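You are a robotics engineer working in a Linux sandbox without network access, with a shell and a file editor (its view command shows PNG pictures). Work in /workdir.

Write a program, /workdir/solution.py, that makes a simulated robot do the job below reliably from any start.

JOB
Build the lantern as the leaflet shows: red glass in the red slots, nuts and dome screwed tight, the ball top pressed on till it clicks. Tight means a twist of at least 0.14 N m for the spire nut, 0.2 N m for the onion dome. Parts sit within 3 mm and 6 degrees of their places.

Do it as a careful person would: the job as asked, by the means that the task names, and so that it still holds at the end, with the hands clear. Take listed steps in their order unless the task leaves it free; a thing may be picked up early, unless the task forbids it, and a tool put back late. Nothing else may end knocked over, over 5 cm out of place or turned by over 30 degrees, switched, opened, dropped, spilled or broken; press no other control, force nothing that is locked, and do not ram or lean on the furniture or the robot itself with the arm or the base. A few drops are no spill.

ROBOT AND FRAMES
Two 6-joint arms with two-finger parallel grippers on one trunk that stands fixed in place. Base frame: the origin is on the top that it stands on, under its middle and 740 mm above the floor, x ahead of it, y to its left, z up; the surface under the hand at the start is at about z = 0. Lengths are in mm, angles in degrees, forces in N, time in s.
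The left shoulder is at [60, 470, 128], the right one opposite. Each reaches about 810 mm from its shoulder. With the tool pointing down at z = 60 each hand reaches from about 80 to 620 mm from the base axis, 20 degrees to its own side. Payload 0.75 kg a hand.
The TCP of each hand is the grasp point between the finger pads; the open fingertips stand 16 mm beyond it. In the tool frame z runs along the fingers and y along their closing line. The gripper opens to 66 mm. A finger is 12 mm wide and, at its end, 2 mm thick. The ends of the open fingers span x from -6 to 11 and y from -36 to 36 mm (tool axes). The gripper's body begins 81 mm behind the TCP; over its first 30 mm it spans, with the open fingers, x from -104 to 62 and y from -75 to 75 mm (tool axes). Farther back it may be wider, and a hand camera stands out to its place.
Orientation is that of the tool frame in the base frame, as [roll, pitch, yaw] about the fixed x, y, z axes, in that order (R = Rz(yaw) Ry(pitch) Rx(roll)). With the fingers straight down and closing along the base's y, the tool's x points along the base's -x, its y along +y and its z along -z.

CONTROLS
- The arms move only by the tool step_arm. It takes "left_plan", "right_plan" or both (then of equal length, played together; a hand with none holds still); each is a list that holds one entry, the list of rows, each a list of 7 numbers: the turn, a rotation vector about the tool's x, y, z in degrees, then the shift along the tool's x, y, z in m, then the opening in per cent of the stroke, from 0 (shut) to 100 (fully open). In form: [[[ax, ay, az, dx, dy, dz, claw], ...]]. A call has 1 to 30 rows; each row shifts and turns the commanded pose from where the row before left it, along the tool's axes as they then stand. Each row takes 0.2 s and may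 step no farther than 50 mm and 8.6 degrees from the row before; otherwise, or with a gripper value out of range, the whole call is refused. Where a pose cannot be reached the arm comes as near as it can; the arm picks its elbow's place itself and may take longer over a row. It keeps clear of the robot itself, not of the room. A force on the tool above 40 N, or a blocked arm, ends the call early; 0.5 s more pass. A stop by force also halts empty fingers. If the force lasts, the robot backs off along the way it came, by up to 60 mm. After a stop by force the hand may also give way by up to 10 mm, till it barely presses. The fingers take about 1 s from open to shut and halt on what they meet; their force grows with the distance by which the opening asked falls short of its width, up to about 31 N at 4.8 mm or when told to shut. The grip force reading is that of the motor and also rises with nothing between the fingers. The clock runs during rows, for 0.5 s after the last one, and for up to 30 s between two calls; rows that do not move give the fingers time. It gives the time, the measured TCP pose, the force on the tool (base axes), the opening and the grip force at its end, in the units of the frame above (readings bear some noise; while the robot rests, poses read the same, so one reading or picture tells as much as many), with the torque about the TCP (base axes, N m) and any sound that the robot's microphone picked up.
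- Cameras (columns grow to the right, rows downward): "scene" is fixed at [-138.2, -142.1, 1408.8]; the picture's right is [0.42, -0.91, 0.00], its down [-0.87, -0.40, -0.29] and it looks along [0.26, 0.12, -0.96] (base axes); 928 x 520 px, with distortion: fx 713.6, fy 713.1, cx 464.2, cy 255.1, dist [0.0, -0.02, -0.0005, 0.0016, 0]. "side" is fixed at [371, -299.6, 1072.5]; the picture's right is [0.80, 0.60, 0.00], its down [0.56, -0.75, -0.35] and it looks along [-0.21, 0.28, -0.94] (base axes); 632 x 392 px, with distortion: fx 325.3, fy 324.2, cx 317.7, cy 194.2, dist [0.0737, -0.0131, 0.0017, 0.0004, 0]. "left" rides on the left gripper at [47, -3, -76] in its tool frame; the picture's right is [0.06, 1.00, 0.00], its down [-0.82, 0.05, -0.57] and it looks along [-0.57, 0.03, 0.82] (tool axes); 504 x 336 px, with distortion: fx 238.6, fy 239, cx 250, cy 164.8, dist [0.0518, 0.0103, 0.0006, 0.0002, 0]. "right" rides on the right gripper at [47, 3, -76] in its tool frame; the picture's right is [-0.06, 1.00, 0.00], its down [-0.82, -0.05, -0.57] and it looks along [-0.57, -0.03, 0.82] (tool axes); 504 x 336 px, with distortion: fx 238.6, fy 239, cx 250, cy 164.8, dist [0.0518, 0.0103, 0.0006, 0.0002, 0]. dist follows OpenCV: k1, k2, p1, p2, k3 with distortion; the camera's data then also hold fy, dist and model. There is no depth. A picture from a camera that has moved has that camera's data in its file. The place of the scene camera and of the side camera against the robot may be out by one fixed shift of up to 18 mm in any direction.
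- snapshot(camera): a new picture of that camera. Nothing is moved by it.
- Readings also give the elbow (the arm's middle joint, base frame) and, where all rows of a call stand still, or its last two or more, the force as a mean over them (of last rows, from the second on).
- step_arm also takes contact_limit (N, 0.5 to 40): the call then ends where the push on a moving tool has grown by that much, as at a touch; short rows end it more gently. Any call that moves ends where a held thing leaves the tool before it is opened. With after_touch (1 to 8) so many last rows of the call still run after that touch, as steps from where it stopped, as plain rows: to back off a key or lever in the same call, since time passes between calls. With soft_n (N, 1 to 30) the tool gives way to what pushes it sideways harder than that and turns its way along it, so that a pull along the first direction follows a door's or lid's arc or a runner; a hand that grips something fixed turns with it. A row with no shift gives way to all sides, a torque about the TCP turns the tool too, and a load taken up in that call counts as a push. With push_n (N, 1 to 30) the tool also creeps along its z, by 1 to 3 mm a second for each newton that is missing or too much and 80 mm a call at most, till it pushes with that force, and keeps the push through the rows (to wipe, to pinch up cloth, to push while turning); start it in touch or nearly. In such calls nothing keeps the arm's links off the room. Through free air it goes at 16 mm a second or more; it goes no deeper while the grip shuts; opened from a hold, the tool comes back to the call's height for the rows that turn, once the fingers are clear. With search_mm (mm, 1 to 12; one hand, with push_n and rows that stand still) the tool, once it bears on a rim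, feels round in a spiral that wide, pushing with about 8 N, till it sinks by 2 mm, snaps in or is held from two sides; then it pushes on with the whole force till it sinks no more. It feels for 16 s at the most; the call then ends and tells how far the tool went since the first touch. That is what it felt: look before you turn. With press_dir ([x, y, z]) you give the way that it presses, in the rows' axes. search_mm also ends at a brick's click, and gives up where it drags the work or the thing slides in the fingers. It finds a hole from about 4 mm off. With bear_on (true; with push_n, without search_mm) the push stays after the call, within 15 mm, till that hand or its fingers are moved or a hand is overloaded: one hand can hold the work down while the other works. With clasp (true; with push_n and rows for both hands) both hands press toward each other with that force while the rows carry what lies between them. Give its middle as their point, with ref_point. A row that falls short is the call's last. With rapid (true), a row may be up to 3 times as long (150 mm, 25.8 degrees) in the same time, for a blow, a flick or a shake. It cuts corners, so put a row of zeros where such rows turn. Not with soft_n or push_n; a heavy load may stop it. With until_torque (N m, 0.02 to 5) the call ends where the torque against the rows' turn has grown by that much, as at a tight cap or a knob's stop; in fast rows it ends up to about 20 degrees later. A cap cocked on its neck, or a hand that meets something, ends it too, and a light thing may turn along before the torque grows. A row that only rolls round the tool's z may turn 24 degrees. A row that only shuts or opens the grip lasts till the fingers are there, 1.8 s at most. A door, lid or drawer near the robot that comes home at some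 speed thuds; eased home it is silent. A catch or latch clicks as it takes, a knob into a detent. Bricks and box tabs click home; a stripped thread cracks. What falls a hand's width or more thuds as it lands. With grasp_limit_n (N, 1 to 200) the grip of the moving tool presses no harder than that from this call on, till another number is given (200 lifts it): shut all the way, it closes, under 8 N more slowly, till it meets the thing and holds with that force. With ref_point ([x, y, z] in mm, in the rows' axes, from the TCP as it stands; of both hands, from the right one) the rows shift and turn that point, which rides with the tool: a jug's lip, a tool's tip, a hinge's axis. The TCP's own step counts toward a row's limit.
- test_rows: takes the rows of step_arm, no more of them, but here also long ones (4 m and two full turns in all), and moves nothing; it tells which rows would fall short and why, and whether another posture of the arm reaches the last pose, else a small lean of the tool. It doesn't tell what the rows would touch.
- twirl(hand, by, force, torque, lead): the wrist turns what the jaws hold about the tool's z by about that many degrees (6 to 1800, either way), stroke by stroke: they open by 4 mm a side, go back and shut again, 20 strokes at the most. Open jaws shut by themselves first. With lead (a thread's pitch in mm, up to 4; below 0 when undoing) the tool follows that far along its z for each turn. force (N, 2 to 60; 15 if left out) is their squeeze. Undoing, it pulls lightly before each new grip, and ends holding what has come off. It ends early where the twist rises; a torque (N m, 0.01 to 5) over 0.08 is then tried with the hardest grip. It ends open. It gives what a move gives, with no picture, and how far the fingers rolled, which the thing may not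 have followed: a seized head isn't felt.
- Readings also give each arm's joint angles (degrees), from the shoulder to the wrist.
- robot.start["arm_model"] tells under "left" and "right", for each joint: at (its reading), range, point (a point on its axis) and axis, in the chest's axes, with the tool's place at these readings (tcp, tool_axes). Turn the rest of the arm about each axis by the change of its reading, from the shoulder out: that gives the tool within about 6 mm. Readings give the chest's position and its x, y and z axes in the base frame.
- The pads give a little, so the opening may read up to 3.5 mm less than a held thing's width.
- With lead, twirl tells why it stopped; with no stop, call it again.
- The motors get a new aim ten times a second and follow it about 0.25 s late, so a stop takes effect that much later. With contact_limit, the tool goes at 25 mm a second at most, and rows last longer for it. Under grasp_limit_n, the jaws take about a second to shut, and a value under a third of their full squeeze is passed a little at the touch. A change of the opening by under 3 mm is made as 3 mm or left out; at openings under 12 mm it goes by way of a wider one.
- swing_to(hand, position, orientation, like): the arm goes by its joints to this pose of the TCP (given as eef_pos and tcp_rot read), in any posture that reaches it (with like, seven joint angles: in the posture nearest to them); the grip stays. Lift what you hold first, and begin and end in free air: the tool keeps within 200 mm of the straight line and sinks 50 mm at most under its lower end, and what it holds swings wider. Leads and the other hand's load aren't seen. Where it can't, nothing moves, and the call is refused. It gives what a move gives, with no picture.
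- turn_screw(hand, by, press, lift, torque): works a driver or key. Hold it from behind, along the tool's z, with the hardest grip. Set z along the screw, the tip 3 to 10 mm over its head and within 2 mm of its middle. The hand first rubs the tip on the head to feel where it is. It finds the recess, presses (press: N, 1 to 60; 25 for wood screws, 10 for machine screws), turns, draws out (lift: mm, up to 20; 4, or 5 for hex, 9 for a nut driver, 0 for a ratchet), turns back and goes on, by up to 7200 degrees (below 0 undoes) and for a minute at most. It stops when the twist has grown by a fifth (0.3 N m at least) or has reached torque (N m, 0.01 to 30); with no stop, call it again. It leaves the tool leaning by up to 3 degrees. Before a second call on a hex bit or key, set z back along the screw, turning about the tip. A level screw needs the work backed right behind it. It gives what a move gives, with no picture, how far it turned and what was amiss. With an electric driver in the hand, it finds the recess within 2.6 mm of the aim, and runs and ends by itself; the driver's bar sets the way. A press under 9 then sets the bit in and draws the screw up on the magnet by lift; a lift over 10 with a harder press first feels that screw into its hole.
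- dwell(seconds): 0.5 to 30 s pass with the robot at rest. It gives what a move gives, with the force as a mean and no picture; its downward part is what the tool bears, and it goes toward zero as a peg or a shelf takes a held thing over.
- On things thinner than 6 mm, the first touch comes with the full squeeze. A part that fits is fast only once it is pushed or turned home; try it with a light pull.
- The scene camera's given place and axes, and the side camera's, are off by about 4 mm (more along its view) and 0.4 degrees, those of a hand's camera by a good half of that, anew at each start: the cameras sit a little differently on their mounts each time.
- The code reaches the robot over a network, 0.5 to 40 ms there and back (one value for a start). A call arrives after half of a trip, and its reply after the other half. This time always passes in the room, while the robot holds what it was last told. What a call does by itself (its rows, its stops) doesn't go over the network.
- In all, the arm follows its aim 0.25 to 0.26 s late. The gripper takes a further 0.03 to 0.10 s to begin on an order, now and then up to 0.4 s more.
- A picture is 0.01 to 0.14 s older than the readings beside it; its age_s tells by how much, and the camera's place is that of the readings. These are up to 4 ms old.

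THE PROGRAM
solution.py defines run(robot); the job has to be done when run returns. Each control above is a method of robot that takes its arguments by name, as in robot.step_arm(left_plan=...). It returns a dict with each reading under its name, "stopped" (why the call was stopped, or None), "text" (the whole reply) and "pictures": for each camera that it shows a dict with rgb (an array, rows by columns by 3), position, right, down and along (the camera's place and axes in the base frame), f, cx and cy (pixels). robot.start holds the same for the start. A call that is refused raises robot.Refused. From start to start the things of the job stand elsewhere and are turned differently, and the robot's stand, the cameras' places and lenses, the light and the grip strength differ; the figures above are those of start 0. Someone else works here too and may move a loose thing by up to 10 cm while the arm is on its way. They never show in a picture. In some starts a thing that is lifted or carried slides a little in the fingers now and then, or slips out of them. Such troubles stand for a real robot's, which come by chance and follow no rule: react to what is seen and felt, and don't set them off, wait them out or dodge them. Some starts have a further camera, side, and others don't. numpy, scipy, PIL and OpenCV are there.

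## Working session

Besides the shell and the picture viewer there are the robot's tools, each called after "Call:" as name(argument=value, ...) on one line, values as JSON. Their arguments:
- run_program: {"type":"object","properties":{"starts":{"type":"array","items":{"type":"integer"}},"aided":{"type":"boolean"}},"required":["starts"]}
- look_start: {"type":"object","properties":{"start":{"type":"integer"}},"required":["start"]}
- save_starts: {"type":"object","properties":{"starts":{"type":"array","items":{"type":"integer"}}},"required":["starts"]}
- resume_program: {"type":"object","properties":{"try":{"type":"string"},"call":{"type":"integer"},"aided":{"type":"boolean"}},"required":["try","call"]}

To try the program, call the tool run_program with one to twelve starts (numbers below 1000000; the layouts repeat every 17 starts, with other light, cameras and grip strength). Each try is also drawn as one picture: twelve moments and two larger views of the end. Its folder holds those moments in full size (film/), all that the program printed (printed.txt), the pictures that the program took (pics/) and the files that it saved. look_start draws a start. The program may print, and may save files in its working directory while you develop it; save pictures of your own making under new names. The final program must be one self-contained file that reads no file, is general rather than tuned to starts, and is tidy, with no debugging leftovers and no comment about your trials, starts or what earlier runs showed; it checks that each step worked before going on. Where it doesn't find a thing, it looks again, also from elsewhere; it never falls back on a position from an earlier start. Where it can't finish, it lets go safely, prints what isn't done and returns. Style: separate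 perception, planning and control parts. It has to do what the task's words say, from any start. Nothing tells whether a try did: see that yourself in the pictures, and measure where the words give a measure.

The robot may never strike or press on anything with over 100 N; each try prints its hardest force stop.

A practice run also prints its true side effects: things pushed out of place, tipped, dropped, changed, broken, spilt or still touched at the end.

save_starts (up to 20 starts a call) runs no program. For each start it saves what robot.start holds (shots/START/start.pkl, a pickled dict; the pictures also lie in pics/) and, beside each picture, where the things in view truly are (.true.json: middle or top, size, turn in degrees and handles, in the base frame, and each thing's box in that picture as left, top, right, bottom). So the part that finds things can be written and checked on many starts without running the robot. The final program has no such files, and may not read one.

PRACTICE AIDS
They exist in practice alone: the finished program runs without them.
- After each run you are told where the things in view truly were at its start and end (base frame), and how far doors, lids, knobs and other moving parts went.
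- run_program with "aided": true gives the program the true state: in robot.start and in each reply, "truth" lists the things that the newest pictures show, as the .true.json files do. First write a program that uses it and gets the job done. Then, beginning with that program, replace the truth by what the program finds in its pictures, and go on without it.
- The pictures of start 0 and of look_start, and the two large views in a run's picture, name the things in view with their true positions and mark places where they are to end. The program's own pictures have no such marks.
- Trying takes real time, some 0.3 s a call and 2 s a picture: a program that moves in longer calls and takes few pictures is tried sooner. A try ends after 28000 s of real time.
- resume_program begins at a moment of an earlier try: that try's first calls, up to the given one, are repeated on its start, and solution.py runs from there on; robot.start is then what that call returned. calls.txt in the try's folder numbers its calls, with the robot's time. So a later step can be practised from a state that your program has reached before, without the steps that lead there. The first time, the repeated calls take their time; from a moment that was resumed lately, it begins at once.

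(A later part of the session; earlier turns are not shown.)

```bash
cd /workdir; grep -vE " settle " runs/018_start20/printed.txt | cut -c1-190 | head -120
```

```text
[22 27s] CHECKPOINT noway22 call 22
Trouble: the right arm has no clear way.
[30 35s] base candidate 0.95 [ 270. -345.] 0.21 371
[30 35s] base candidate 0.87 [ 270. -350.] 0.17 506
[30 35s] base candidate 0.72 [275. -60.] 0.69 773
[30 35s] base candidate 0.72 [275. -55.] 0.53 720
[30 35s] base candidate 0.62 [280. -55.] 0.59 533
[30 35s] base candidate 0.56 [290. -50.] 0.77 780
[30 35s] base candidate 0.54 [420. 150.] 0.13 833
[30 35s] base candidate 0.47 [275. -65.] 0.68 350
[30 35s] base candidate 0.47 [305. -55.] 0.49 604
[30 35s] base candidate 0.46 [275. 135.] 0.17 761
[30 35s] base candidate 0.46 [360. 320.] 0.16 692
[30 35s] base candidate 0.46 [650. 190.] 0.14 293
[30 35s] leaflet 0.62 [615.  25.] 0.00
[32 42s] fit 32 base match 0.68 n 983 cost 2.58 d [-2.43  0.89  1.21  0.52 -0.3   0.11]
[34 45s] fit 34 base match 0.63 n 997 cost 10.53 d [-2.72  5.15 -1.54  0.24 -0.11  0.14]
[36 49s] fit 36 base match 0.60 n 968 cost 1.62 d [ 0.18 -0.53  0.62 -0.03 -0.04 -0.14]
[38 51s] fit 38 base match 0.68 n 1017 cost 1.23 d [ 0.14  0.19  0.29 -0.04 -0.03 -0.13]
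[40 57s] fit 40 base match 0.67 n 1136 cost 9.57 d [-0.22 -1.42  0.64  0.01  0.05 -0.11]
[42 61s] fit 42 base match 0.66 n 1035 cost 1.00 d [ 0.36 -0.24  0.13  0.03 -0.02 -0.02]
[44 65s] fit 44 base match 0.57 n 1059 cost 1.20 d [-0.09 -0.17  0.31 -0.01  0.01 -0.01]
[46 71s] fit 46 base match 0.65 n 1055 cost 1.04 d [-0.05 -0.18 -0.14 -0.08 -0.04  0.03]
[49 83s] fit 49 base match 0.67 n 960 cost 9.52 d [-2.29 10.6   2.82  2.99  1.35  2.35]
[51 87s] fit 51 base match 0.61 n 967 cost 0.90 d [-0.09  0.15  0.06 -0.17  0.1  -0.04]
[53 120s] fit 53 base match 0.59 n 1015 cost 0.82 d [ 0.23 -0.06 -0.27 -0.    0.12  0.03]
[55 123s] fit 55 base match 0.62 n 1013 cost 1.59 d [-0.62  0.01  0.18  0.03  0.08  0.05]
[57 129s] fit 57 base match 0.64 n 1081 cost 3.14 d [ 0.   -0.73  0.59  0.09  0.05 -0.02]
[59 133s] fit 59 base match 0.63 n 969 cost 2.63 d [ 0.33  0.11 -0.25  0.09  0.09 -0.01]
[61 136s] fit 61 base match 0.68 n 1066 cost 3.16 d [ 0.27 -0.12 -0.15  0.02  0.16 -0.05]
[63 140s] fit 63 base match 0.64 n 985 cost 0.86 d [ 0.07  0.04  0.14 -0.05 -0.01  0.07]
[63 140s] sixth turn gain base -0.43
[63 140s] leaflet 0.58 [620.  30.] 0.00
[63 140s] slots 0.22 -0.03
[63 140s] big column rack 0.99 [292. 228.]
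[63 140s] fit 9 column rack match 0.85 n 165 cost 3.88 d [-2.33 -0.53 -1.47  0.3  -0.15 -0.31]
[63 140s] fit 7 column rack match 0.68 n 123 cost 2.72 d [-0.13  0.35 -0.43  0.22 -0.02  0.02]
[63 140s] fit 44 column rack match 0.72 n 77 cost 3.49 d [ 0.57  0.68 -0.23 -0.21  0.13 -0.1 ]
[63 140s] fit 32 column rack match 0.72 n 50 cost 6.23 d [ 0.3   1.28 -0.68  0.07  0.03  0.05]
[63 140s] big roof 0.93 [ 272. -344.]
[63 140s] fit 24 roof match 0.60 n 245 cost 2.08 d [ 4.03  1.83 -0.18  0.05  0.02 -1.65]
[63 140s] fit 38 roof match 0.64 n 156 cost 8.29 d [-1.22 -0.37  1.22 -0.16  0.02  0.1 ]
[63 140s] fit 53 roof match 0.44 n 128 cost 4.40 d [-0.97 -0.32 -0.13 -0.03 -0.05 -0.09]
[63 140s] fit 59 roof match 0.42 n 91 cost 0.54 d [ 0.09  0.06 -0.14 -0.06 -0.03 -0.11]
[63 140s] sixth turn gain roof 0.49
[63 140s] fit 24 roof match 0.78 n 229 cost 0.22 d [ 0.42 -0.17 -0.16  0.02 -0.01 -0.14]
[63 140s] fit 38 roof match 0.74 n 171 cost 1.81 d [-0.38  0.2   0.44 -0.01  0.03  0.11]
[63 140s] fit 53 roof match 0.55 n 120 cost 1.29 d [-0.39  0.19 -0.1  -0.01 -0.01 -0.07]
[63 140s] fit 59 roof match 0.57 n 89 cost 0.23 d [-0.05  0.03 -0.16 -0.    0.02  0.  ]
[63 140s] big panel rack 0.85 [292. 228.]
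[63 140s] big panel rack 0.64 [400. 308.]
[63 140s] fit 13 panel rack match 0.62 n 263 cost 8.05 d [-11.18  -0.31   0.08  -0.01  -0.01  -1.06]
[63 140s] fit 11 panel rack match 0.38 n 213 cost 2.99 d [-0.12  0.5  -0.26 -0.05  0.03  0.11]
[63 140s] fit 9 panel rack match 0.51 n 149 cost 8.93 d [-0.54  1.02 -0.87 -0.07  0.1  -0.03]
[63 140s] fit 7 panel rack match 0.79 n 132 cost 3.42 d [-0.41  0.38 -0.32 -0.08  0.01 -0.03]
[63 140s] big roof 0.61 [416. 332.]
[63 140s] big column rack 0.58 [304. 360.]
[63 140s] spot 0.98 [405.  50.  24.]
[67 160s] identify [405.  50.  24.] [('socket', (0.68), 1), ('candle', (0.9), 1), ('candle', (0.58), 0), ('dome', (0.37), 1), ('ball', (0.52), 1), ('nut', (0.59), 0), ('nut', (0.57), 1)]
[67 160s] fit 67 candle match 0.85 n 74 cost 7.56 d [ 2.    1.26 -0.83 -0.18  0.35  0.04]
[67 160s] fit 65 candle match 0.88 n 65 cost 25.10 d [-1.69 -0.03 -1.04  0.2  -0.24 -0.08]
[67 160s] spot 0.92 [495.  132.5   9.5]
[71 169s] identify [495.  132.5   9.5] [('socket', (0.4), 1), ('dome', (0.25), 1), ('ball', (0.66), 1), ('nut', (0.86), 0), ('nut', (0.68), 1)]
[71 169s] fit 69 nut match 0.37 n 83 cost 0.32 d [ 0.17  0.54 -0.12 -1.91  0.05  0.  ]
[71 169s] fit 71 nut match 0.48 n 74 cost 2.74 d [ 0.19 -0.58  0.21 -0.55  0.07  0.01]
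[71 169s] spot 0.62 [397.5 115.   10.9]
[75 178s] identify [397.5 115.   10.9] [('socket', (0.76), 1), ('dome', (0.67), 1), ('ball', (0.48), 1), ('nut', (0.53), 0), ('nut', (0.49), 1)]
[75 178s] fit 75 socket match 0.07 n 113 cost 4.88 d [ 1.81 -4.07  0.02 -0.   -0.04  0.01]
[75 178s] fit 73 socket match 0.11 n 109 cost 2.02 d [ 2.02 -2.05  0.06 -0.   -0.01 -0.01]
[75 178s] spot 0.96 [452.5 -27.5   9.5]
[79 185s] identify [452.5 -27.5   9.5] [('socket', (0.39), 1), ('dome', (0.15), 1), ('ball', (0.63), 1), ('nut', (0.84), 0), ('nut', (0.66), 1)]
[79 185s] fit 79 nut match 0.56 n 86 cost 0.53 d [ 0.13 -0.45 -1.1  -1.88  0.07 -0.  ]
[79 185s] fit 77 nut match 0.38 n 83 cost 4.51 d [-0.01 -0.64 -0.13  0.5  -0.09  0.01]
[79 185s] spot 0.98 [455. -90.  11.]
[84 198s] identify [455. -90.  11.] [('socket', (0.41), 1), ('dome', (0.24), 1), ('ball', (0.69), 1), ('nut', (0.7), 1), ('nut', (0.65), 0)]
[84 198s] fit 84 nut match 0.14 n 64 cost 0.69 d [ 0.88 -1.37  0.12  0.01  0.01 -0.  ]
[84 198s] fit 82 nut match 0.32 n 58 cost 2.07 d [ 0.94  2.5  -0.08 -0.11  0.03  0.02]
[84 198s] spot 0.97 [ 317.5 -202.5    9.5]
[88 207s] identify [ 317.5 -202.5    9.5] [('socket', (0.47), 1), ('dome', (0.29), 1), ('ball', (0.57), 1)]
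[88 207s] spot 0.85 [ 137.5  -195.     13.75]
[92 212s] identify [ 137.5  -195.     13.75] [('socket', (0.69), 1), ('dome', (0.6), 1), ('ball', (0.42), 1)]
[92 212s] fit 90 socket match 0.76 n 131 cost 2.81 d [ 0.84  0.92  0.65  0.17  0.08 -0.06]
[92 212s] fit 92 socket match 0.68 n 135 cost 3.13 d [-0.35  0.26  0.17 -0.09 -0.16 -0.45]
[92 212s] spot 0.75 [ 497.5 -277.5   27.8]
[96 221s] identify [ 497.5 -277.5   27.8] [('dome', (0.88), 1), ('ball', (0.45), 1)]
[96 221s] fit 96 dome match 0.59 n 120 cost 10.04 d [-1.21 -0.8   1.44  0.14  0.01 -0.14]
[96 221s] fit 94 dome match 0.62 n 132 cost 3.55 d [ 0.14  0.01  0.51  0.08 -0.23 -1.05]
[96 221s] spot 0.60 [ 720. -325.   24.]
[100 229s] identify [ 720. -325.   24.] [('ball', (0.37), 1)]
[100 229s] spot 0.63 [175. 535.  24.]
[105 241s] identify [175. 535.  24.] [('ball', (0.06), 1)]
[111 252s] spot 0.47 [385.  132.5  11. ]
[115 260s] identify [385.  132.5  11. ] [('ball', (0.22), 1)]
[115 260s] spot 0.50 [452.5  47.5  11. ]
[119 268s] identify [452.5  47.5  11. ] [('ball', (0.58), 1)]
[119 268s] spot 0.46 [390.   67.5  11. ]
[123 277s] identify [390.   67.5  11. ] [('ball', (0.0), 1)]
[130 291s] spot 0.75 [ 315.  -197.5   11. ]
[134 297s] identify [ 315.  -197.5   11. ] [('ball', (0.6), 1)]
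[134 297s] spot 0.44 [410.   27.5  11. ]
[138 307s] identify [410.   27.5  11. ] [('ball', (0.58), 1)]
[138 307s] spot 0.40 [492.5  45.   11. ]
[142 317s] identify [492.5  45.   11. ] [('ball', (0.48), 1)]
[148 329s] spot 0.38 [ 732.5 -325.    11. ]
[152 335s] identify [ 732.5 -325.    11. ] [('ball', (0.46), 1)]
[152 335s] spot 0.34 [ 732.5 -295.    11. ]
[156 340s] identify [ 732.5 -295.    11. ] [('ball', (0.41), 1)]
[156 340s] spot 0.36 [ 737.5 -357.5   11. ]
[160 345s] identify [ 737.5 -357.5   11. ] [('ball', (0.46), 1)]
[190 387s] spot 0.75 [ 317.5 -197.5   11. ]
[194 396s] identify [ 317.5 -197.5   11. ] [('ball', (0.58), 1)]
[194 396s] spot 0.71 [405.  25.  11.]
[198 403s] identify [405.  25.  11.] [('ball', (0.53), 1)]
[198 403s] spot 0.62 [537.5 270.   11. ]
[203 416s] identify [537.5 270.   11. ] [('ball', (0.54), 1)]
[210 430s] spot 0.77 [ 315.  -197.5   11. ]
[214 435s] identify [ 315.  -197.5   11. ] [('ball', (0.6), 1)]
[214 435s] spot 0.39 [407.5  25.   11. ]
[218 445s] identify [407.5  25.   11. ] [('ball', (0.58), 1)]
[218 445s] spot 0.39 [427.5  42.5  11. ]
```

View /workdir/runs/018_start20/film.png

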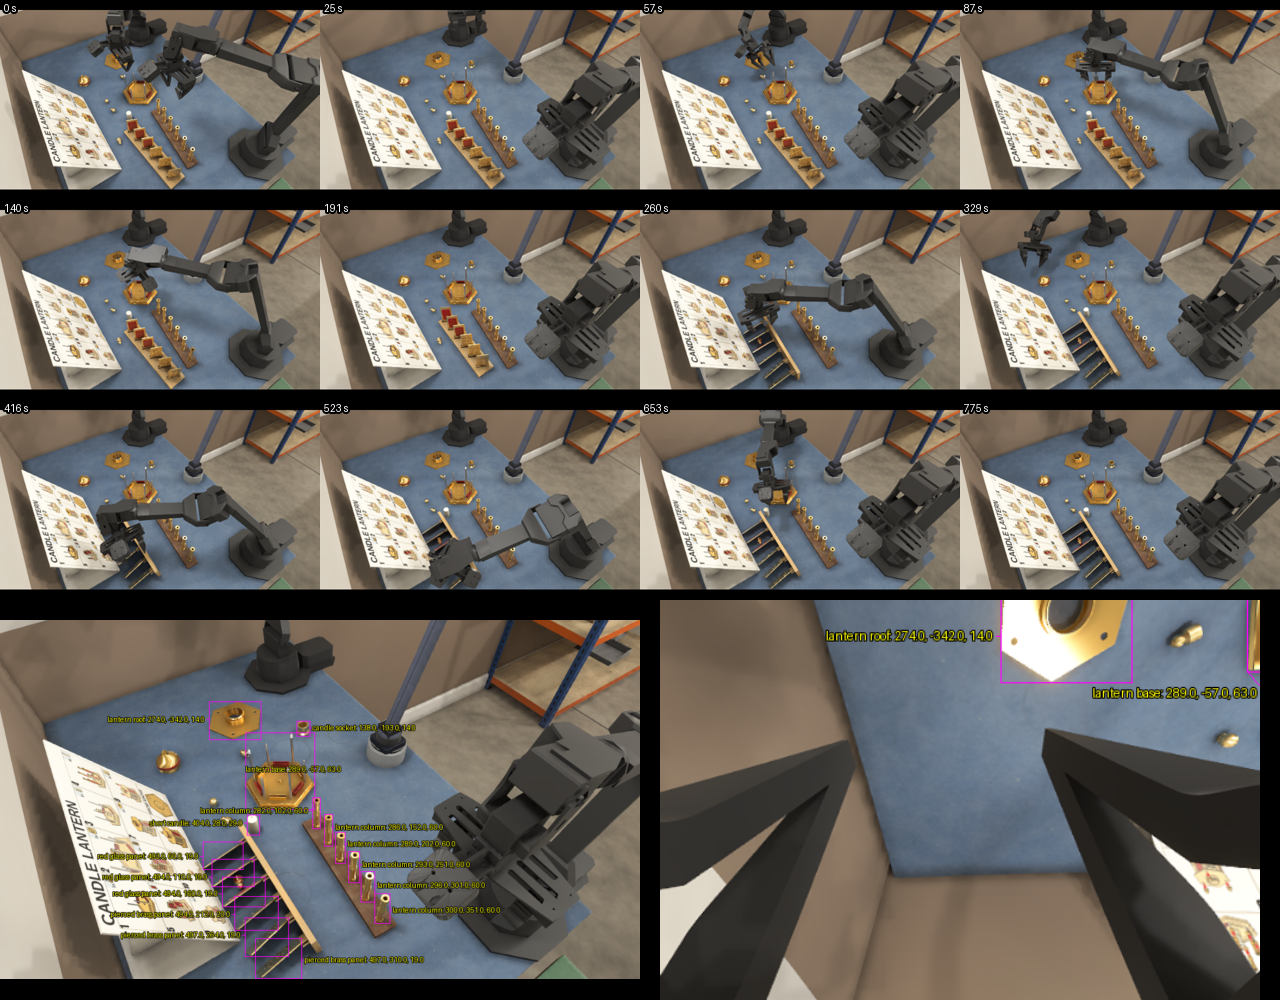

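```bash
cd /workdir; grep -E "DONE|TROUBLE|Trouble|REPLY|stopped|move |rocked|FOUND" runs/018_start21/printed.txt | cut -c1-230 | head -70; echo; grep -E "DONE|TROUBLE|Trouble|REPLY|stopped|move |rocked|tighten" runs/018_start24/printed.txt | cut -c1-230 | head -70
```

```text
Trouble: the right arm has no clear way.
[113 260s] FOUND base False [290.94 -32.69  63.02] 89.37 1.00
[113 260s] FOUND leaflet False [615. -35. 135.] 0.00 1.00
[113 260s] FOUND column rack False [268.09 243.17  15.71] 92.23 1.00
[113 260s] FOUND panel rack False [455.67 190.31  11.68] 90.64 1.00
[113 260s] FOUND roof False [ 279.24 -296.34   14.73] -4.17 1.00
[113 260s] FOUND socket False [450.57  -4.93  14.07] -1.20 1.00
[113 260s] FOUND candle False [ 469.38 -371.57   23.63] -1.44 1.00
[113 260s] FOUND dome False [ 649.55 -384.9    28.6 ] -0.46 1.00
[113 260s] FOUND ball False [ 289.58 -162.96   10.8 ] 0.07 1.00
[113 260s] FOUND nut False [ 432.76 -307.87    9.27] -30.02 -0.00
[113 260s] FOUND nut False [ 411.06 -142.13    9.18] -162.62 -0.00
[113 260s] FOUND nut False [473.25 -56.76   9.17] -61.35 0.00
[113 260s] move socket right 4.09 tilt -10.00 direct True [291.07 -32.67  16.22]
[137 297s] DONE 1 socket [290.95 -32.21  30.65] TRUE candle socket [287.0, -30.0, 30.0] yaw 53.0 tilt 0 z [16.0, 44.0]
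[137 297s] move candle right 1.31 tilt 0.00 direct True [291.22 -32.78  27.14]
[162 330s] DONE 2 candle [290.72 -33.77  50.87] TRUE short candle [287.0, -31.0, 57.0] yaw 116.0 tilt 0 z [28.0, 85.0]
[162 330s] move column right 1.77 tilt 28.00 direct True [290.19 -95.02  16.1 ]
[198 374s] DONE 3 column [289.61 -94.79  63.73] TRUE lantern column [287.0, -93.0, 64.0] yaw -105.0 tilt 0 z [16.0, 112.0]
[198 374s] move column right 3.06 tilt 36.00 direct True [344.19 -64.3   16.34]
Trouble: the column doesn't go into its place.
[293 472s] TROUBLE the column doesn't go into its place [345.3  -61.9  183.88] ['insert'] TRUE lantern column [346.0, -56.0, 184.0] yaw -106.0 tilt 2 z [136.0, 232.0]
[359 537s] REPLY step_arm right hand out of reach, approached as far as the arm can: row 2 (row 2: the arm can't take that pose from this posture; short by 6.0 mm and 2.0 degrees)
[362 543s] REPLY step_arm stopped in row 1 (right hand): the held thing left the tool; the commanded pose is now the measured one
The right arm stopped: stopped in row 1 (right hand): the held thing left the tool; the commanded pose is now the measured one
Trouble: the column is not in the right hand.
[363 544s] TROUBLE the column is not in the right hand [253.57 -22.34 101.5 ] ['insert', 'slide_home', 'sink', 'check_width'] TRUE lantern column [287.0, -93.0, 64.0] yaw -103.0 tilt 0 z [16.0, 112.0]
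[434 658s] move column left 2.80 tilt 28.00 direct True [343.82 -64.23  16.33]
Trouble: the column doesn't go into its place.
[537 762s] TROUBLE the column doesn't go into its place [344.74 -63.51 191.46] ['insert'] TRUE lantern column [345.0, -63.0, 191.0] yaw -89.0 tilt 4 z [142.0, 239.0]
Trouble: the column doesn't go into its place.
[627 848s] TROUBLE the column doesn't go into its place [346.54 -66.89 188.91] ['insert'] TRUE lantern column [346.0, -65.0, 188.0] yaw -89.0 tilt 1 z [140.0, 236.0]
[684 908s] rocked 1.50 14.75
[686 912s] rocked 3.00 14.85
[709 939s] REPLY step_arm stopped in row 5 (left hand): the force on the tool passed its limit at 48 N (the readings are from after the stop); the commanded pose is now the measured one
The left arm stopped: stopped in row 5 (left hand): the force on the tool passed its limit at 48 N (the readings are from after the stop); the commanded pose is now the measured one
[711 942s] rocked 1.50 23.81
[712 945s] REPLY step_arm stopped in row 10 (left hand): the force on the tool passed its limit at 53 N (the readings are from after the stop); the commanded pose is now the measured one
The left arm stopped: stopped in row 10 (left hand): the force on the tool passed its limit at 53 N (the readings are from after the stop); the commanded pose is now the measured one
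[714 949s] rocked 3.00 26.59
[729 968s] DONE 4 column [343.64 -60.92  64.42] TRUE lantern column [341.0, -60.0, 64.0] yaw -68.0 tilt 0 z [16.0, 112.0]
[729 968s] move column left 1.40 tilt 20.00 direct True [236.01 -62.98  15.99]
[754 1004s] DONE 5 column [236.56 -62.84  62.95] TRUE lantern column [234.0, -61.0, 64.0] yaw -120.0 tilt 0 z [16.0, 112.0]
[754 1004s] move column left 1.57 tilt 10.00 direct True [344.88  -0.77  16.31]
[778 1037s] DONE 6 column [344.87  -2.06  64.61] TRUE lantern column [342.0, 2.0, 64.0] yaw -105.0 tilt 0 z [16.0, 112.0]
[778 1037s] move column left 1.01 tilt 0.00 direct True [237.38  -0.67  15.98]
[802 1070s] DONE 7 column [237.26  -1.78  62.41] TRUE lantern column [234.0, 1.0, 64.0] yaw -135.0 tilt 0 z [16.0, 112.0]

Trouble: the right arm has no clear way.
[95 234s] move socket right 3.70 tilt -10.00 direct True [266.44 -10.36  16.55]
[120 272s] DONE 1 socket [266.53 -10.32  30.65] TRUE candle socket [264.0, -9.0, 30.0] yaw -150.0 tilt 0 z [16.0, 44.0]
[120 272s] move candle right 0.91 tilt 0.00 direct True [266.43 -10.32  27.49]
[140 300s] DONE 2 candle [265.73 -10.93  51.62] TRUE short candle [264.0, -9.0, 57.0] yaw 34.0 tilt 0 z [28.0, 85.0]
[140 300s] move column left 2.79 tilt 28.00 direct True [309.67 -54.84  16.25]
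[168 341s] DONE 3 column [309.64 -54.5   63.77] TRUE lantern column [309.0, -53.0, 64.0] yaw -90.0 tilt 0 z [16.0, 112.0]
[168 341s] move column left 1.65 tilt 20.00 direct True [249.27 -69.83  16.38]
[190 372s] DONE 4 column [249.21 -70.22  63.93] TRUE lantern column [248.0, -70.0, 64.0] yaw -107.0 tilt 0 z [16.0, 112.0]
[190 372s] move column left 1.23 tilt 10.00 direct True [326.51   5.39  16.22]
[210 401s] rocked 1.50 -1.09
[214 405s] DONE 5 column [326.2    5.32  62.98] TRUE lantern column [324.0, 7.0, 64.0] yaw -90.0 tilt 0 z [16.0, 112.0]
[214 405s] move column left 1.23 tilt 10.00 direct True [205.76 -25.68  16.53]
[236 438s] rocked 1.50 -1.00
[240 442s] DONE 6 column [206.17 -26.04  64.63] TRUE lantern column [204.0, -26.0, 64.0] yaw -120.0 tilt 0 z [16.0, 112.0]
[240 442s] move column left 0.98 tilt 0.00 direct True [282.57  49.91  16.38]
[263 475s] DONE 7 column [282.88  48.76  62.67] TRUE lantern column [280.0, 50.0, 64.0] yaw -120.0 tilt 0 z [16.0, 112.0]
[263 475s] move column left 1.19 tilt 0.00 direct True [222.3   34.26  16.53]
[290 512s] DONE 8 column [222.29  33.24  62.4 ] TRUE lantern column [220.0, 34.0, 64.0] yaw -105.0 tilt 0 z [16.0, 112.0]
[290 512s] move panel left 1.36 tilt 10.00 direct True [317.61 -24.58  16.26]
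[314 542s] DONE 9 panel [314.48 -23.38  62.77] TRUE red glass panel [319.0, -22.0, 63.0] yaw -105.0 tilt 3 z [16.0, 110.0]
[314 542s] move panel left 0.94 tilt 10.00 direct True [227.46 -47.81  16.46]
[342 577s] DONE 10 panel [226.6  -47.18  62.79] TRUE red glass panel [226.0, -47.0, 63.0] yaw -45.0 tilt 0 z [16.0, 110.0]
[342 577s] move panel left 0.96 tilt 0.00 direct True [251.98  41.92  16.45]
[366 606s] DONE 11 panel [251.1   43.01  62.15] TRUE red glass panel [249.0, 44.0, 63.0] yaw 15.0 tilt 2 z [16.0, 110.0]
[366 606s] move panel left 0.90 tilt 0.00 direct False [213.59   4.01  16.5 ]
[429 674s] rocked 1.50 2.15
[431 677s] rocked 3.00 2.23
[435 680s] move panel right 1.52 tilt 0.00 direct True [279.28 -62.26  16.27]
[460 719s] DONE 12 panel [277.08 -58.63  62.05] TRUE pierced brass panel [277.0, -59.0, 63.0] yaw -165.0 tilt 3 z [16.0, 110.0]
[460 719s] move panel left 1.26 tilt 0.00 direct True [304.44  27.6   16.25]
Trouble: the panel is not where it was put.
[486 755s] TROUBLE the panel is not where it was put [304.76  27.45  62.51] ['check_placed'] TRUE pierced brass panel [300.0, 27.0, 63.0] yaw -45.0 tilt 3 z [16.0, 110.0]
[491 761s] DONE 13 panel [300.18  23.01  65.43] TRUE pierced brass panel [300.0, 27.0, 63.0] yaw -45.0 tilt 3 z [16.0, 110.0]
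[491 761s] move panel left 1.18 tilt 0.00 direct True [214.3    3.83  16.49]
[550 827s] rocked 1.50 2.86
[552 831s] rocked 3.00 2.86
[556 834s] DONE 14 panel [216.5    5.57  61.88] TRUE pierced brass panel [214.0, 6.0, 63.0] yaw -105.0 tilt 2 z [16.0, 110.0]
[556 834s] move nut right 3.93 tilt 52.00 direct False [140.   115.     1.98]
[581 878s] move roof right 2.15 tilt -20.00 direct True [266.2  -10.07 112.4 ]
[604 912s] DONE 15 roof [266.14  -9.28 126.62] TRUE lantern roof [264.0, -8.0, 126.0] yaw 15.0 tilt 0 z [112.0, 140.0]
[604 912s] move nut left 3.34 tilt 0.00 direct True [283.07  49.87 116.43]
[706 1066s] tighten [0.23 0.21 0.11 0.15 0.25 0.19 0.22 0.16] 18.10
[708 1069s] DONE 16 nut [281.9   50.09 129.58] 
[708 1069s] move nut right 2.64 tilt 0.00 direct True [309.66 -53.82 116.17]
Trouble: the nut is not on the lantern.
[798 1179s] TROUBLE the nut is not on the lantern [306.3  -57.56 134.87] ['fasten', 'screw', 'regrip', 'measure'] 
Trouble: the right arm has no clear way.
Trouble: the right arm has no clear way.
Trouble: the right arm has no clear way.
```

```bash
cd /workdir && wc -l src/*.py dev/*.py && cat src/a_geometry.py src/b_parts.py
```

```text
   248 src/a_geometry.py
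    98 src/b_parts.py
   188 src/c_tracker.py
   224 src/d_world.py
   157 src/e_search.py
   292 src/f_planner.py
   200 src/g_control.py
   244 src/h_lookout.py
   178 src/i_handling.py
   118 src/j_fastening.py
   203 src/z_job.py
    21 dev/an1.py
    22 dev/an2.py
    27 dev/ba0.py
     4 dev/build.py
    24 dev/fake.py
    28 dev/kin0.py
    91 dev/lib.py
    15 dev/mont.py
    16 dev/names.py
    34 dev/state.py
    26 dev/t1.py
    12 dev/t10.py
    45 dev/t11.py
    17 dev/t12.py
    10 dev/t13.py
    15 dev/t14.py
     5 dev/t15.py
    26 dev/t16.py
     9 dev/t17.py
    13 dev/t18.py
    23 dev/t19.py
    14 dev/t2.py
    15 dev/t20.py
    13 dev/t21.py
    16 dev/t22.py
    15 dev/t23.py
    20 dev/t24.py
    12 dev/t25.py
    13 dev/t26.py
    13 dev/t27.py
    33 dev/t3.py
     6 dev/t4.py
    30 dev/t5.py
    37 dev/t6.py
    11 dev/t7.py
    10 dev/t8.py
    10 dev/t9.py
    12 dev/top.py
    77 dev/trace.py
    45 dev/x1.py
    21 dev/x2.py
    40 dev/x3.py
    34 dev/x4.py
    34 dev/x5.py
    54 dev/x6.py
    17 dev/x7.py
    25 dev/xc.py
    18 dev/zoom.py
  3278 total
"""Builds the candle lantern with two arms and their hand cameras.

Lengths are in mm and angles in degrees. A pose is a 4 x 4 matrix; a twist is a shift (3)
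followed by a rotation vector (3).
"""
import itertools
from functools import cached_property

import cv2
import numpy as np
from scipy.spatial import ConvexHull, cKDTree
from scipy.spatial.transform import Rotation

RAD = np.pi / 180


# ======================================================================================
# Geometry
# ======================================================================================

def pose(shift=(0, 0, 0), rotation=None):
    T = np.eye(4)
    T[:3, 3] = shift
    if rotation is not None:
        T[:3, :3] = rotation
    return T


def turn(axis, angle):
    """The pose that turns about the axis 0 (x), 1 (y) or 2 (z)."""
    T = np.eye(4)
    i, j = (axis + 1) % 3, (axis + 2) % 3
    T[i, i] = T[j, j] = np.cos(angle * RAD)
    T[j, i] = np.sin(angle * RAD)
    T[i, j] = -T[j, i]
    return T


def planar(x, y, yaw=0.0, z=0.0):
    return pose((x, y, z)) @ turn(2, yaw)


def inverse(T):
    return pose(-T[:3, :3].T @ T[:3, 3], T[:3, :3].T)


def carry(T, points):
    return np.asarray(points, float) @ T[:3, :3].T + T[:3, 3]


def from_twist(twist):
    return pose(twist[:3], cv2.Rodrigues(np.asarray(twist[3:], float) * RAD)[0])


def to_twist(T):
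    return np.r_[T[:3, 3], Rotation.from_matrix(T[:3, :3]).as_rotvec(degrees=True)]


def adjoint(T):
    """The matrix that takes a twist about the frame T to the same twist about the frame that T is given in."""
    A = np.kron(np.eye(2), T[:3, :3])
    A[:3, 3:] = np.cross(T[:3, 3], T[:3, :3].T).T * RAD
    return A


def unit(v):
    return v / (np.linalg.norm(v, axis=-1, keepdims=True) + 1e-12)


def heading(v):
    return np.arctan2(v[1], v[0]) / RAD


def wrap(angle, period=360.0):
    return (angle + period / 2) % period - period / 2


def angle_between(a, b):
    return np.arccos(np.clip(unit(a) @ unit(b), -1, 1)) / RAD


def polar(radius, angle, z=0.0):
    return np.array([radius * np.cos(angle * RAD), radius * np.sin(angle * RAD), z])


def lifted(T, height):
    return pose((0, 0, height)) @ T


class Block:
    """A convex solid with flat faces, given by its corners."""

    def __init__(self, corners, weight=1.0):
        self.corners = np.asarray(corners, float)
        self.weight = weight
        hull = ConvexHull(self.corners)
        self.planes = np.unique(hull.equations.round(5), axis=0)
        self.triangles = self.corners[hull.simplices]
        self.edges = []
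        for face, neighbours in enumerate(hull.neighbors):
            for k, other in enumerate(neighbours):
                n1, n2 = hull.equations[face, :3], hull.equations[other, :3]
                if other > face and n1 @ n2 < 0.99:
                    a, b = self.corners[np.delete(hull.simplices[face], k)]
                    self.edges.append((a, b, n1, n2))

    def moved(self, T):
        return Block(carry(T, self.corners), self.weight)

    def surface(self, spacing):
        points = []
        for a, b, c in self.triangles:
            steps = np.linspace(0, 1, 2 + int(np.linalg.norm([b - a, c - b, a - c], axis=1).max() / spacing))
            u, v = np.meshgrid(steps, steps)
            points.append(a + np.outer(u[u + v < 1.001], b - a) + np.outer(v[u + v < 1.001], c - a))
        return np.vstack(points)

    def edge_samples(self, eye, pitch):
        """Rows of point, tangent, outward direction and outline flag, for the edges seen from the eye."""
        rows = []
        for a, b, n1, n2 in self.edges:
            front1, front2 = n1 @ (eye - a) > 0, n2 @ (eye - a) > 0
            if front1 or front2:
                rows.append(line_samples(a, b, n1 + n2, front1 != front2, eye, pitch))
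        return rows


class Lathe:
    """A turned solid about an upright axis; the profile (radius, z) runs up the outside."""

    def __init__(self, profile, at=(0, 0, 0), weight=1.0):
        self.profile = np.asarray(profile, float)
        self.at = np.asarray(at, float)
        self.weight = weight
        step = np.diff(self.profile, axis=0)
        self.normals = unit(np.c_[step[:, 1], -step[:, 0]])
        self.cones = np.array([[*self.at[:2], a[1] + self.at[2], b[1] + self.at[2], a[0], (b[0] - a[0]) / (b[1] - a[1])]
                               for a, b in zip(self.profile, self.profile[1:]) if b[1] > a[1]])

    def moved(self, T):
        return Lathe(self.profile, carry(T, self.at), self.weight)

    def surface(self, spacing):
        rings = [ring for a, b in zip(self.profile, self.profile[1:])
                 for ring in np.linspace(a, b, 2 + int(np.linalg.norm(b - a) / spacing))]
        return self.at + [polar(r, angle, z) for r, z in rings
                          for angle in np.linspace(0, 360, 5 + int(2 * np.pi * r / spacing))]

    def edge_samples(self, eye, pitch):
        rows = []
        for x, y, z0, z1, r0, slope in self.cones:
            away = eye[:2] - (x, y)
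            cosine = (r0 + slope * (eye[2] - z0)) / (np.hypot(*away) + 1e-9)
            for side in (-1, 1) if abs(cosine) < 1 else ():
                out = polar(1, heading(away) + side * np.arccos(cosine) / RAD)
                a, b = (x, y, z0) + r0 * out, (x, y, z1) + (r0 + slope * (z1 - z0)) * out
                rows.append(line_samples(a, b, out - (0, 0, slope), True, eye, pitch))
        for (r, z), n1, n2 in zip(self.profile[1:], self.normals, self.normals[1:]):
            centre = self.at + (0, 0, z)
            count = max(8, int(2 * np.pi * r / (pitch * np.linalg.norm(eye - centre))))
            angles = np.arange(count) * 2 * np.pi / count
            out = np.c_[np.cos(angles), np.sin(angles), np.zeros(count)]
            points = centre + r * out
            normals = [n[0] * out + (0, 0, n[1]) for n in (n1, n2)]
            front1, front2 = [np.sum(n * (eye - points), axis=1) > 0 for n in normals]
            outline = front1 != front2
            tangents = np.c_[-out[:, 1], out[:, 0], out[:, 2]]
            rows.append(np.c_[points, tangents, normals[0] + normals[1], outline][outline | (front1 & (n1 @ n2 < 0.75))])
        return rows


def line_samples(a, b, outward, outline, eye, pitch):
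    count = int(np.linalg.norm(unit(a - eye) - unit(b - eye)) / pitch + 0.6)
    points = a + (b - a) * ((np.arange(count) + 0.5) / max(count, 1))[:, None]
    return np.c_[points, np.tile([*unit(b - a), *outward, outline], (count, 1))]


def box(xs, ys, zs, weight=1.0):
    return Block(list(itertools.product(xs, ys, zs)), weight)


def hexagon(radius, zs, weight=1.0):
    return Block([polar(radius, 60 * k, z) for k in range(6) for z in zs], weight)


class Shape:
    """A rigid set of solids."""

    def __init__(self, solids):
        self.solids = list(solids)
        blocks = [s.planes for s in self.solids if isinstance(s, Block)]
        self.planes = np.vstack(blocks + [np.zeros((0, 4))])
        self.first_plane = np.cumsum([0] + [len(b) for b in blocks])[:-1]
        self.cones = np.vstack([s.cones for s in self.solids if isinstance(s, Lathe)] + [np.zeros((0, 6))])
        corners = [s.corners for s in self.solids if isinstance(s, Block)]
        corners += [[(x + r, y + r, z1), (x - r, y - r, z0)]
                    for x, y, z0, z1, r0, k in self.cones for r in [max(r0, r0 + k * (z1 - z0))]]
        low, high = np.vstack(corners).min(axis=0), np.vstack(corners).max(axis=0)
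        self.low, self.high = low, high
        self.centre, self.radius = (low + high) / 2, np.linalg.norm(high - low) / 2

    @cached_property
    def cloud(self):
        """Points spread over the surface."""
        spacing = np.clip((self.radius / 60) ** 2, 3, 20)
        points = np.vstack([solid.surface(spacing) for solid in self.solids])
        return points[np.unique((points / spacing).round(), axis=0, return_index=True)[1]]

    def contains(self, points):
        inside = np.zeros(len(points), bool)
        if len(self.planes):
            depths = points @ self.planes[:, :3].T + self.planes[:, 3]
            inside |= (np.maximum.reduceat(depths, self.first_plane, axis=1) <= 0).any(axis=1)
        for x, y, z0, z1, r0, slope in self.cones:
            z = points[:, 2]
            inside |= (z >= z0) & (z <= z1) & (np.hypot(points[:, 0] - x, points[:, 1] - y) <= r0 + slope * (z - z0))
        return inside

    def hit(self, eye, ends, reach=1.0, shrink=0.0):
        """Which of the rays from the eye through the ends meet a solid within reach times their length."""
        result = np.zeros(len(ends), bool)
        near = np.linalg.norm(np.cross(unit(ends - eye), self.centre - eye), axis=1) < self.radius - min(shrink, 0)
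        d = (ends - eye)[near] + 1e-9
        met = np.zeros(len(d), bool)
        if len(self.planes):
            rate = d @ self.planes[:, :3].T
            t = -(self.planes[:, :3] @ eye + self.planes[:, 3] + shrink) / rate
            enter = np.maximum.reduceat(np.where(rate < 0, t, 0), self.first_plane, axis=1)
            leave = np.minimum.reduceat(np.where(rate > 0, t, reach), self.first_plane, axis=1)
            met |= (np.maximum(enter, 0) < np.minimum(leave, reach)).any(axis=1)
        if len(self.cones):
            x, y, z0, z1, r0, slope = self.cones.T
            dx, dy, dz = d.T[:, :, None]
            ta, tb = (z0 + shrink / 4 - eye[2]) / dz, (z1 - shrink / 4 - eye[2]) / dz
            enter, leave = np.maximum(np.minimum(ta, tb), 0), np.minimum(np.maximum(ta, tb), reach)
            ox, oy, r = eye[0] - x, eye[1] - y, r0 - shrink + slope * (eye[2] - z0)
            a = dx * dx + dy * dy - (slope * dz) ** 2
            b = ox * dx + oy * dy - r * slope * dz
            c = ox * ox + oy * oy - r * r
            nearest = np.clip(-b / np.maximum(a, 1e-9), enter, np.maximum(enter, leave))
            met |= ((enter < leave) & ((a * nearest + 2 * b) * nearest + c < 0)).any(axis=1)
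        result[near] = met
        return result

    def edge_samples(self, eye, pitch):
        rows = [np.c_[r, np.full(len(r), s.weight)] for s in self.solids if s.weight for r in s.edge_samples(eye, pitch)]
        return np.vstack(rows + [np.zeros((0, 11))])


# ======================================================================================
# The kit and the gripper
# ======================================================================================

PLATE_TOP, SLOT_TOP, COLUMN_TOP, ROOF_TOP = 16.0, 26.0, 112.0, 116.0
LONG_ROD, SHORT_ROD = 125.6, 91.4
DRUM_TOP, DOME_SEAT, NECK_TOP = 20.4, 23.0, 29.4
SHOULDER, SPIKE_TOP = 47.8, 55.6
ROD_CIRCLE = 62.25
SLOT_CIRCLE = ROD_CIRCLE * np.cos(30 * RAD)
RACK_TOP, RACK_PITCH, PEG = 12.0, 50.0, 20.0
FULL_OPENING = 66.0


class Kind:
    """A kind of thing.

    grip: the height on its axis at which the pads cross it, its width there, and how far the fingertips go beyond.
    period: the turn about its axis after which it looks the same; 0 for a round thing.
    lying: the height of its axis when it lies on its side.
    """

    def __init__(self, name, solids, period=0, grip=(0, 0, 0), lying=None):
        self.name, self.shape, self.period, self.lying = name, Shape(solids), period, lying
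        self.grip_height, self.width, self.beyond = grip
        self.opening = min(self.width + 22, FULL_OPENING)


def rod_place(k, z=0.0):
    """The place of a rod on the base; the even ones are long."""
    return turn(2, 60 * k) @ pose((ROD_CIRCLE, 0, z))


def slot_place(k):
    return turn(2, 60 * k + 30) @ planar(SLOT_CIRCLE, 0, 90, PLATE_TOP)


def rack_place(k, yaw=0.0):
    return planar(RACK_PITCH * (k - 2.5), 0, yaw, RACK_TOP)


def slot_walls(T, gap):
    return [box((-20, 20), (side * gap, side * 4), (0, SLOT_TOP - PLATE_TOP), 0.6).moved(T) for side in (-1, 1)]


def base_solids():
    solids = [hexagon(85.6, (0, 8.5)), hexagon(80, (8.5, PLATE_TOP)),
              Lathe([(0, 16), (4.3, 16), (4.3, 21), (0, 21)], weight=0.2)]
    for k in range(6):
        top = SHORT_ROD if k % 2 else LONG_ROD
        solids.append(Lathe([(0, 16), (2.65, 16), (2.65, top - 0.7), (2, top), (0, top)]).moved(rod_place(k)))
        solids += slot_walls(slot_place(k), 2.4)
    return solids


def roof_solids():
    holes = [Lathe([(3.51, 3.99), (3.51, 4), (3.5, 4), (3.5, 0)]).moved(rod_place(k)) for k in (0, 2, 4)]
    return [hexagon(80.2, (0, 4)), Lathe([(0, 4), (27.8, 4), (27.8, DRUM_TOP), (0, DRUM_TOP)]),
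            Lathe([(25.3, DRUM_TOP), (25.3, NECK_TOP), (0, NECK_TOP)], weight=0),
            Lathe([(23.11, NECK_TOP - 0.01), (23.11, NECK_TOP), (23.1, NECK_TOP), (23.1, 0)])] + holes


BASE = Kind("base", base_solids(), 120)
LEAFLET = Kind("leaflet", [Block([(x, y, z) for x, z in ((-85, 0), (85, 0), (70, 270)) for y in (-210, 210)])], 360)
COLUMN_RACK = Kind("column rack", [box((-150, 150), (-26, 26), (0, RACK_TOP))]
                   + [Lathe([(0, 0), (2.4, 0), (2.4, PEG), (0, PEG)], weight=0).moved(rack_place(k)) for k in range(6)], 180)
PANEL_RACK = Kind("panel rack", [box((-151, 151), (-34.5, 34.5), (0, RACK_TOP))]
                  + [wall for k in range(6) for wall in slot_walls(rack_place(k, 60), 2.9)], 180)
SOCKET = Kind("socket", [Lathe([(0, 0), (18, 0), (18, 2.8), (15.4, 7.6), (15.4, 27.5), (12.4, 27.5), (12.4, 12)])],
              grip=(23, 30.6, 6))
CANDLE = Kind("candle", [Lathe([(0, 0), (10.9, 0), (10.9, 48), (0, 48)])], grip=(39, 22, 7), lying=10.9)
COLUMN = Kind("column", [Lathe([(0, 0), (8, 0), (8, 5.4), (6, 7.4), (6, 42.5), (8, 49), (6, 55.5), (6, 86), (8, 88),
                                (8, 96), (4.4, 96), (3.1, 94.5), (3.1, 86)])], grip=(91, 16, 9), lying=8)
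PANEL = Kind("panel", [box((-22.2, 22.2), (-1.2, 1.2), (0, 92.5))], 180, grip=(82, 2.4, 9))
ROOF = Kind("roof", roof_solids(), 120, grip=(13, 56.4, 7))
NUT = Kind("nut", [Lathe([(0, 0), (9.5, 0), (9.5, 12), (4.3, 15.6), (5.8, 17.6), (6.55, 20.4), (5.7, 23.3), (0.5, 27),
                          (0, 27)])], grip=(8, 19, 5), lying=9.5)
DOME = Kind("dome", [Lathe([(0, 0), (29.3, 0), (29.3, 8.6), (29.9, 14), (28.7, 20.1), (25.1, 27), (17.3, 34), (10.1, 40.8),
                            (7, SHOULDER), (2.1, SHOULDER), (2.1, SPIKE_TOP), (0, SPIKE_TOP)])], grip=(12, 59, 8))
BALL = Kind("ball", [Lathe([(0, 0), (6.8, 0)] + [(10 * np.cos(a * RAD), 12 + 10 * np.sin(a * RAD))
                                                 for a in range(-45, 91, 15)])], grip=(12, 20, 7))

FINGERTIP, PAD_MIDDLE = 16.0, 3.0


def finger_solids(side):
    """One finger with the gripper shut, in the tool frame."""
    blade = [(x, y, FINGERTIP) for x in (-2, 8) for y in (0, 2)] + [(x, y, -50) for x in (-23, 20) for y in (3, 36)]
    knuckle = itertools.product((-23, 32), (2, 30), (-81, -52))
    return [Block(np.array(list(points)) * (1, side, 1), weight) for points, weight in ((blade, 1), (knuckle, 0))]


FINGERS = {side: Shape(finger_solids(side)) for side in (-1, 1)}
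HAND_BODY = Shape([box((-25, 35), (-75, 75), (-111, -81)), box((30, 63), (-22, 22), (-111, -70)),
                   box((-109, -25), (-23, 23), (-130, -94)), box((-40, 45), (-38, 38), (-220, -104))])
POLE = Shape([Lathe([(0, 0), (54, 0), (54, 50), (32, 70), (32, 600), (0, 600)])])
ARM_FOOT = Shape([Lathe([(0, 0), (108, 0), (108, 22), (70, 24), (70, 170), (0, 170)])])
```

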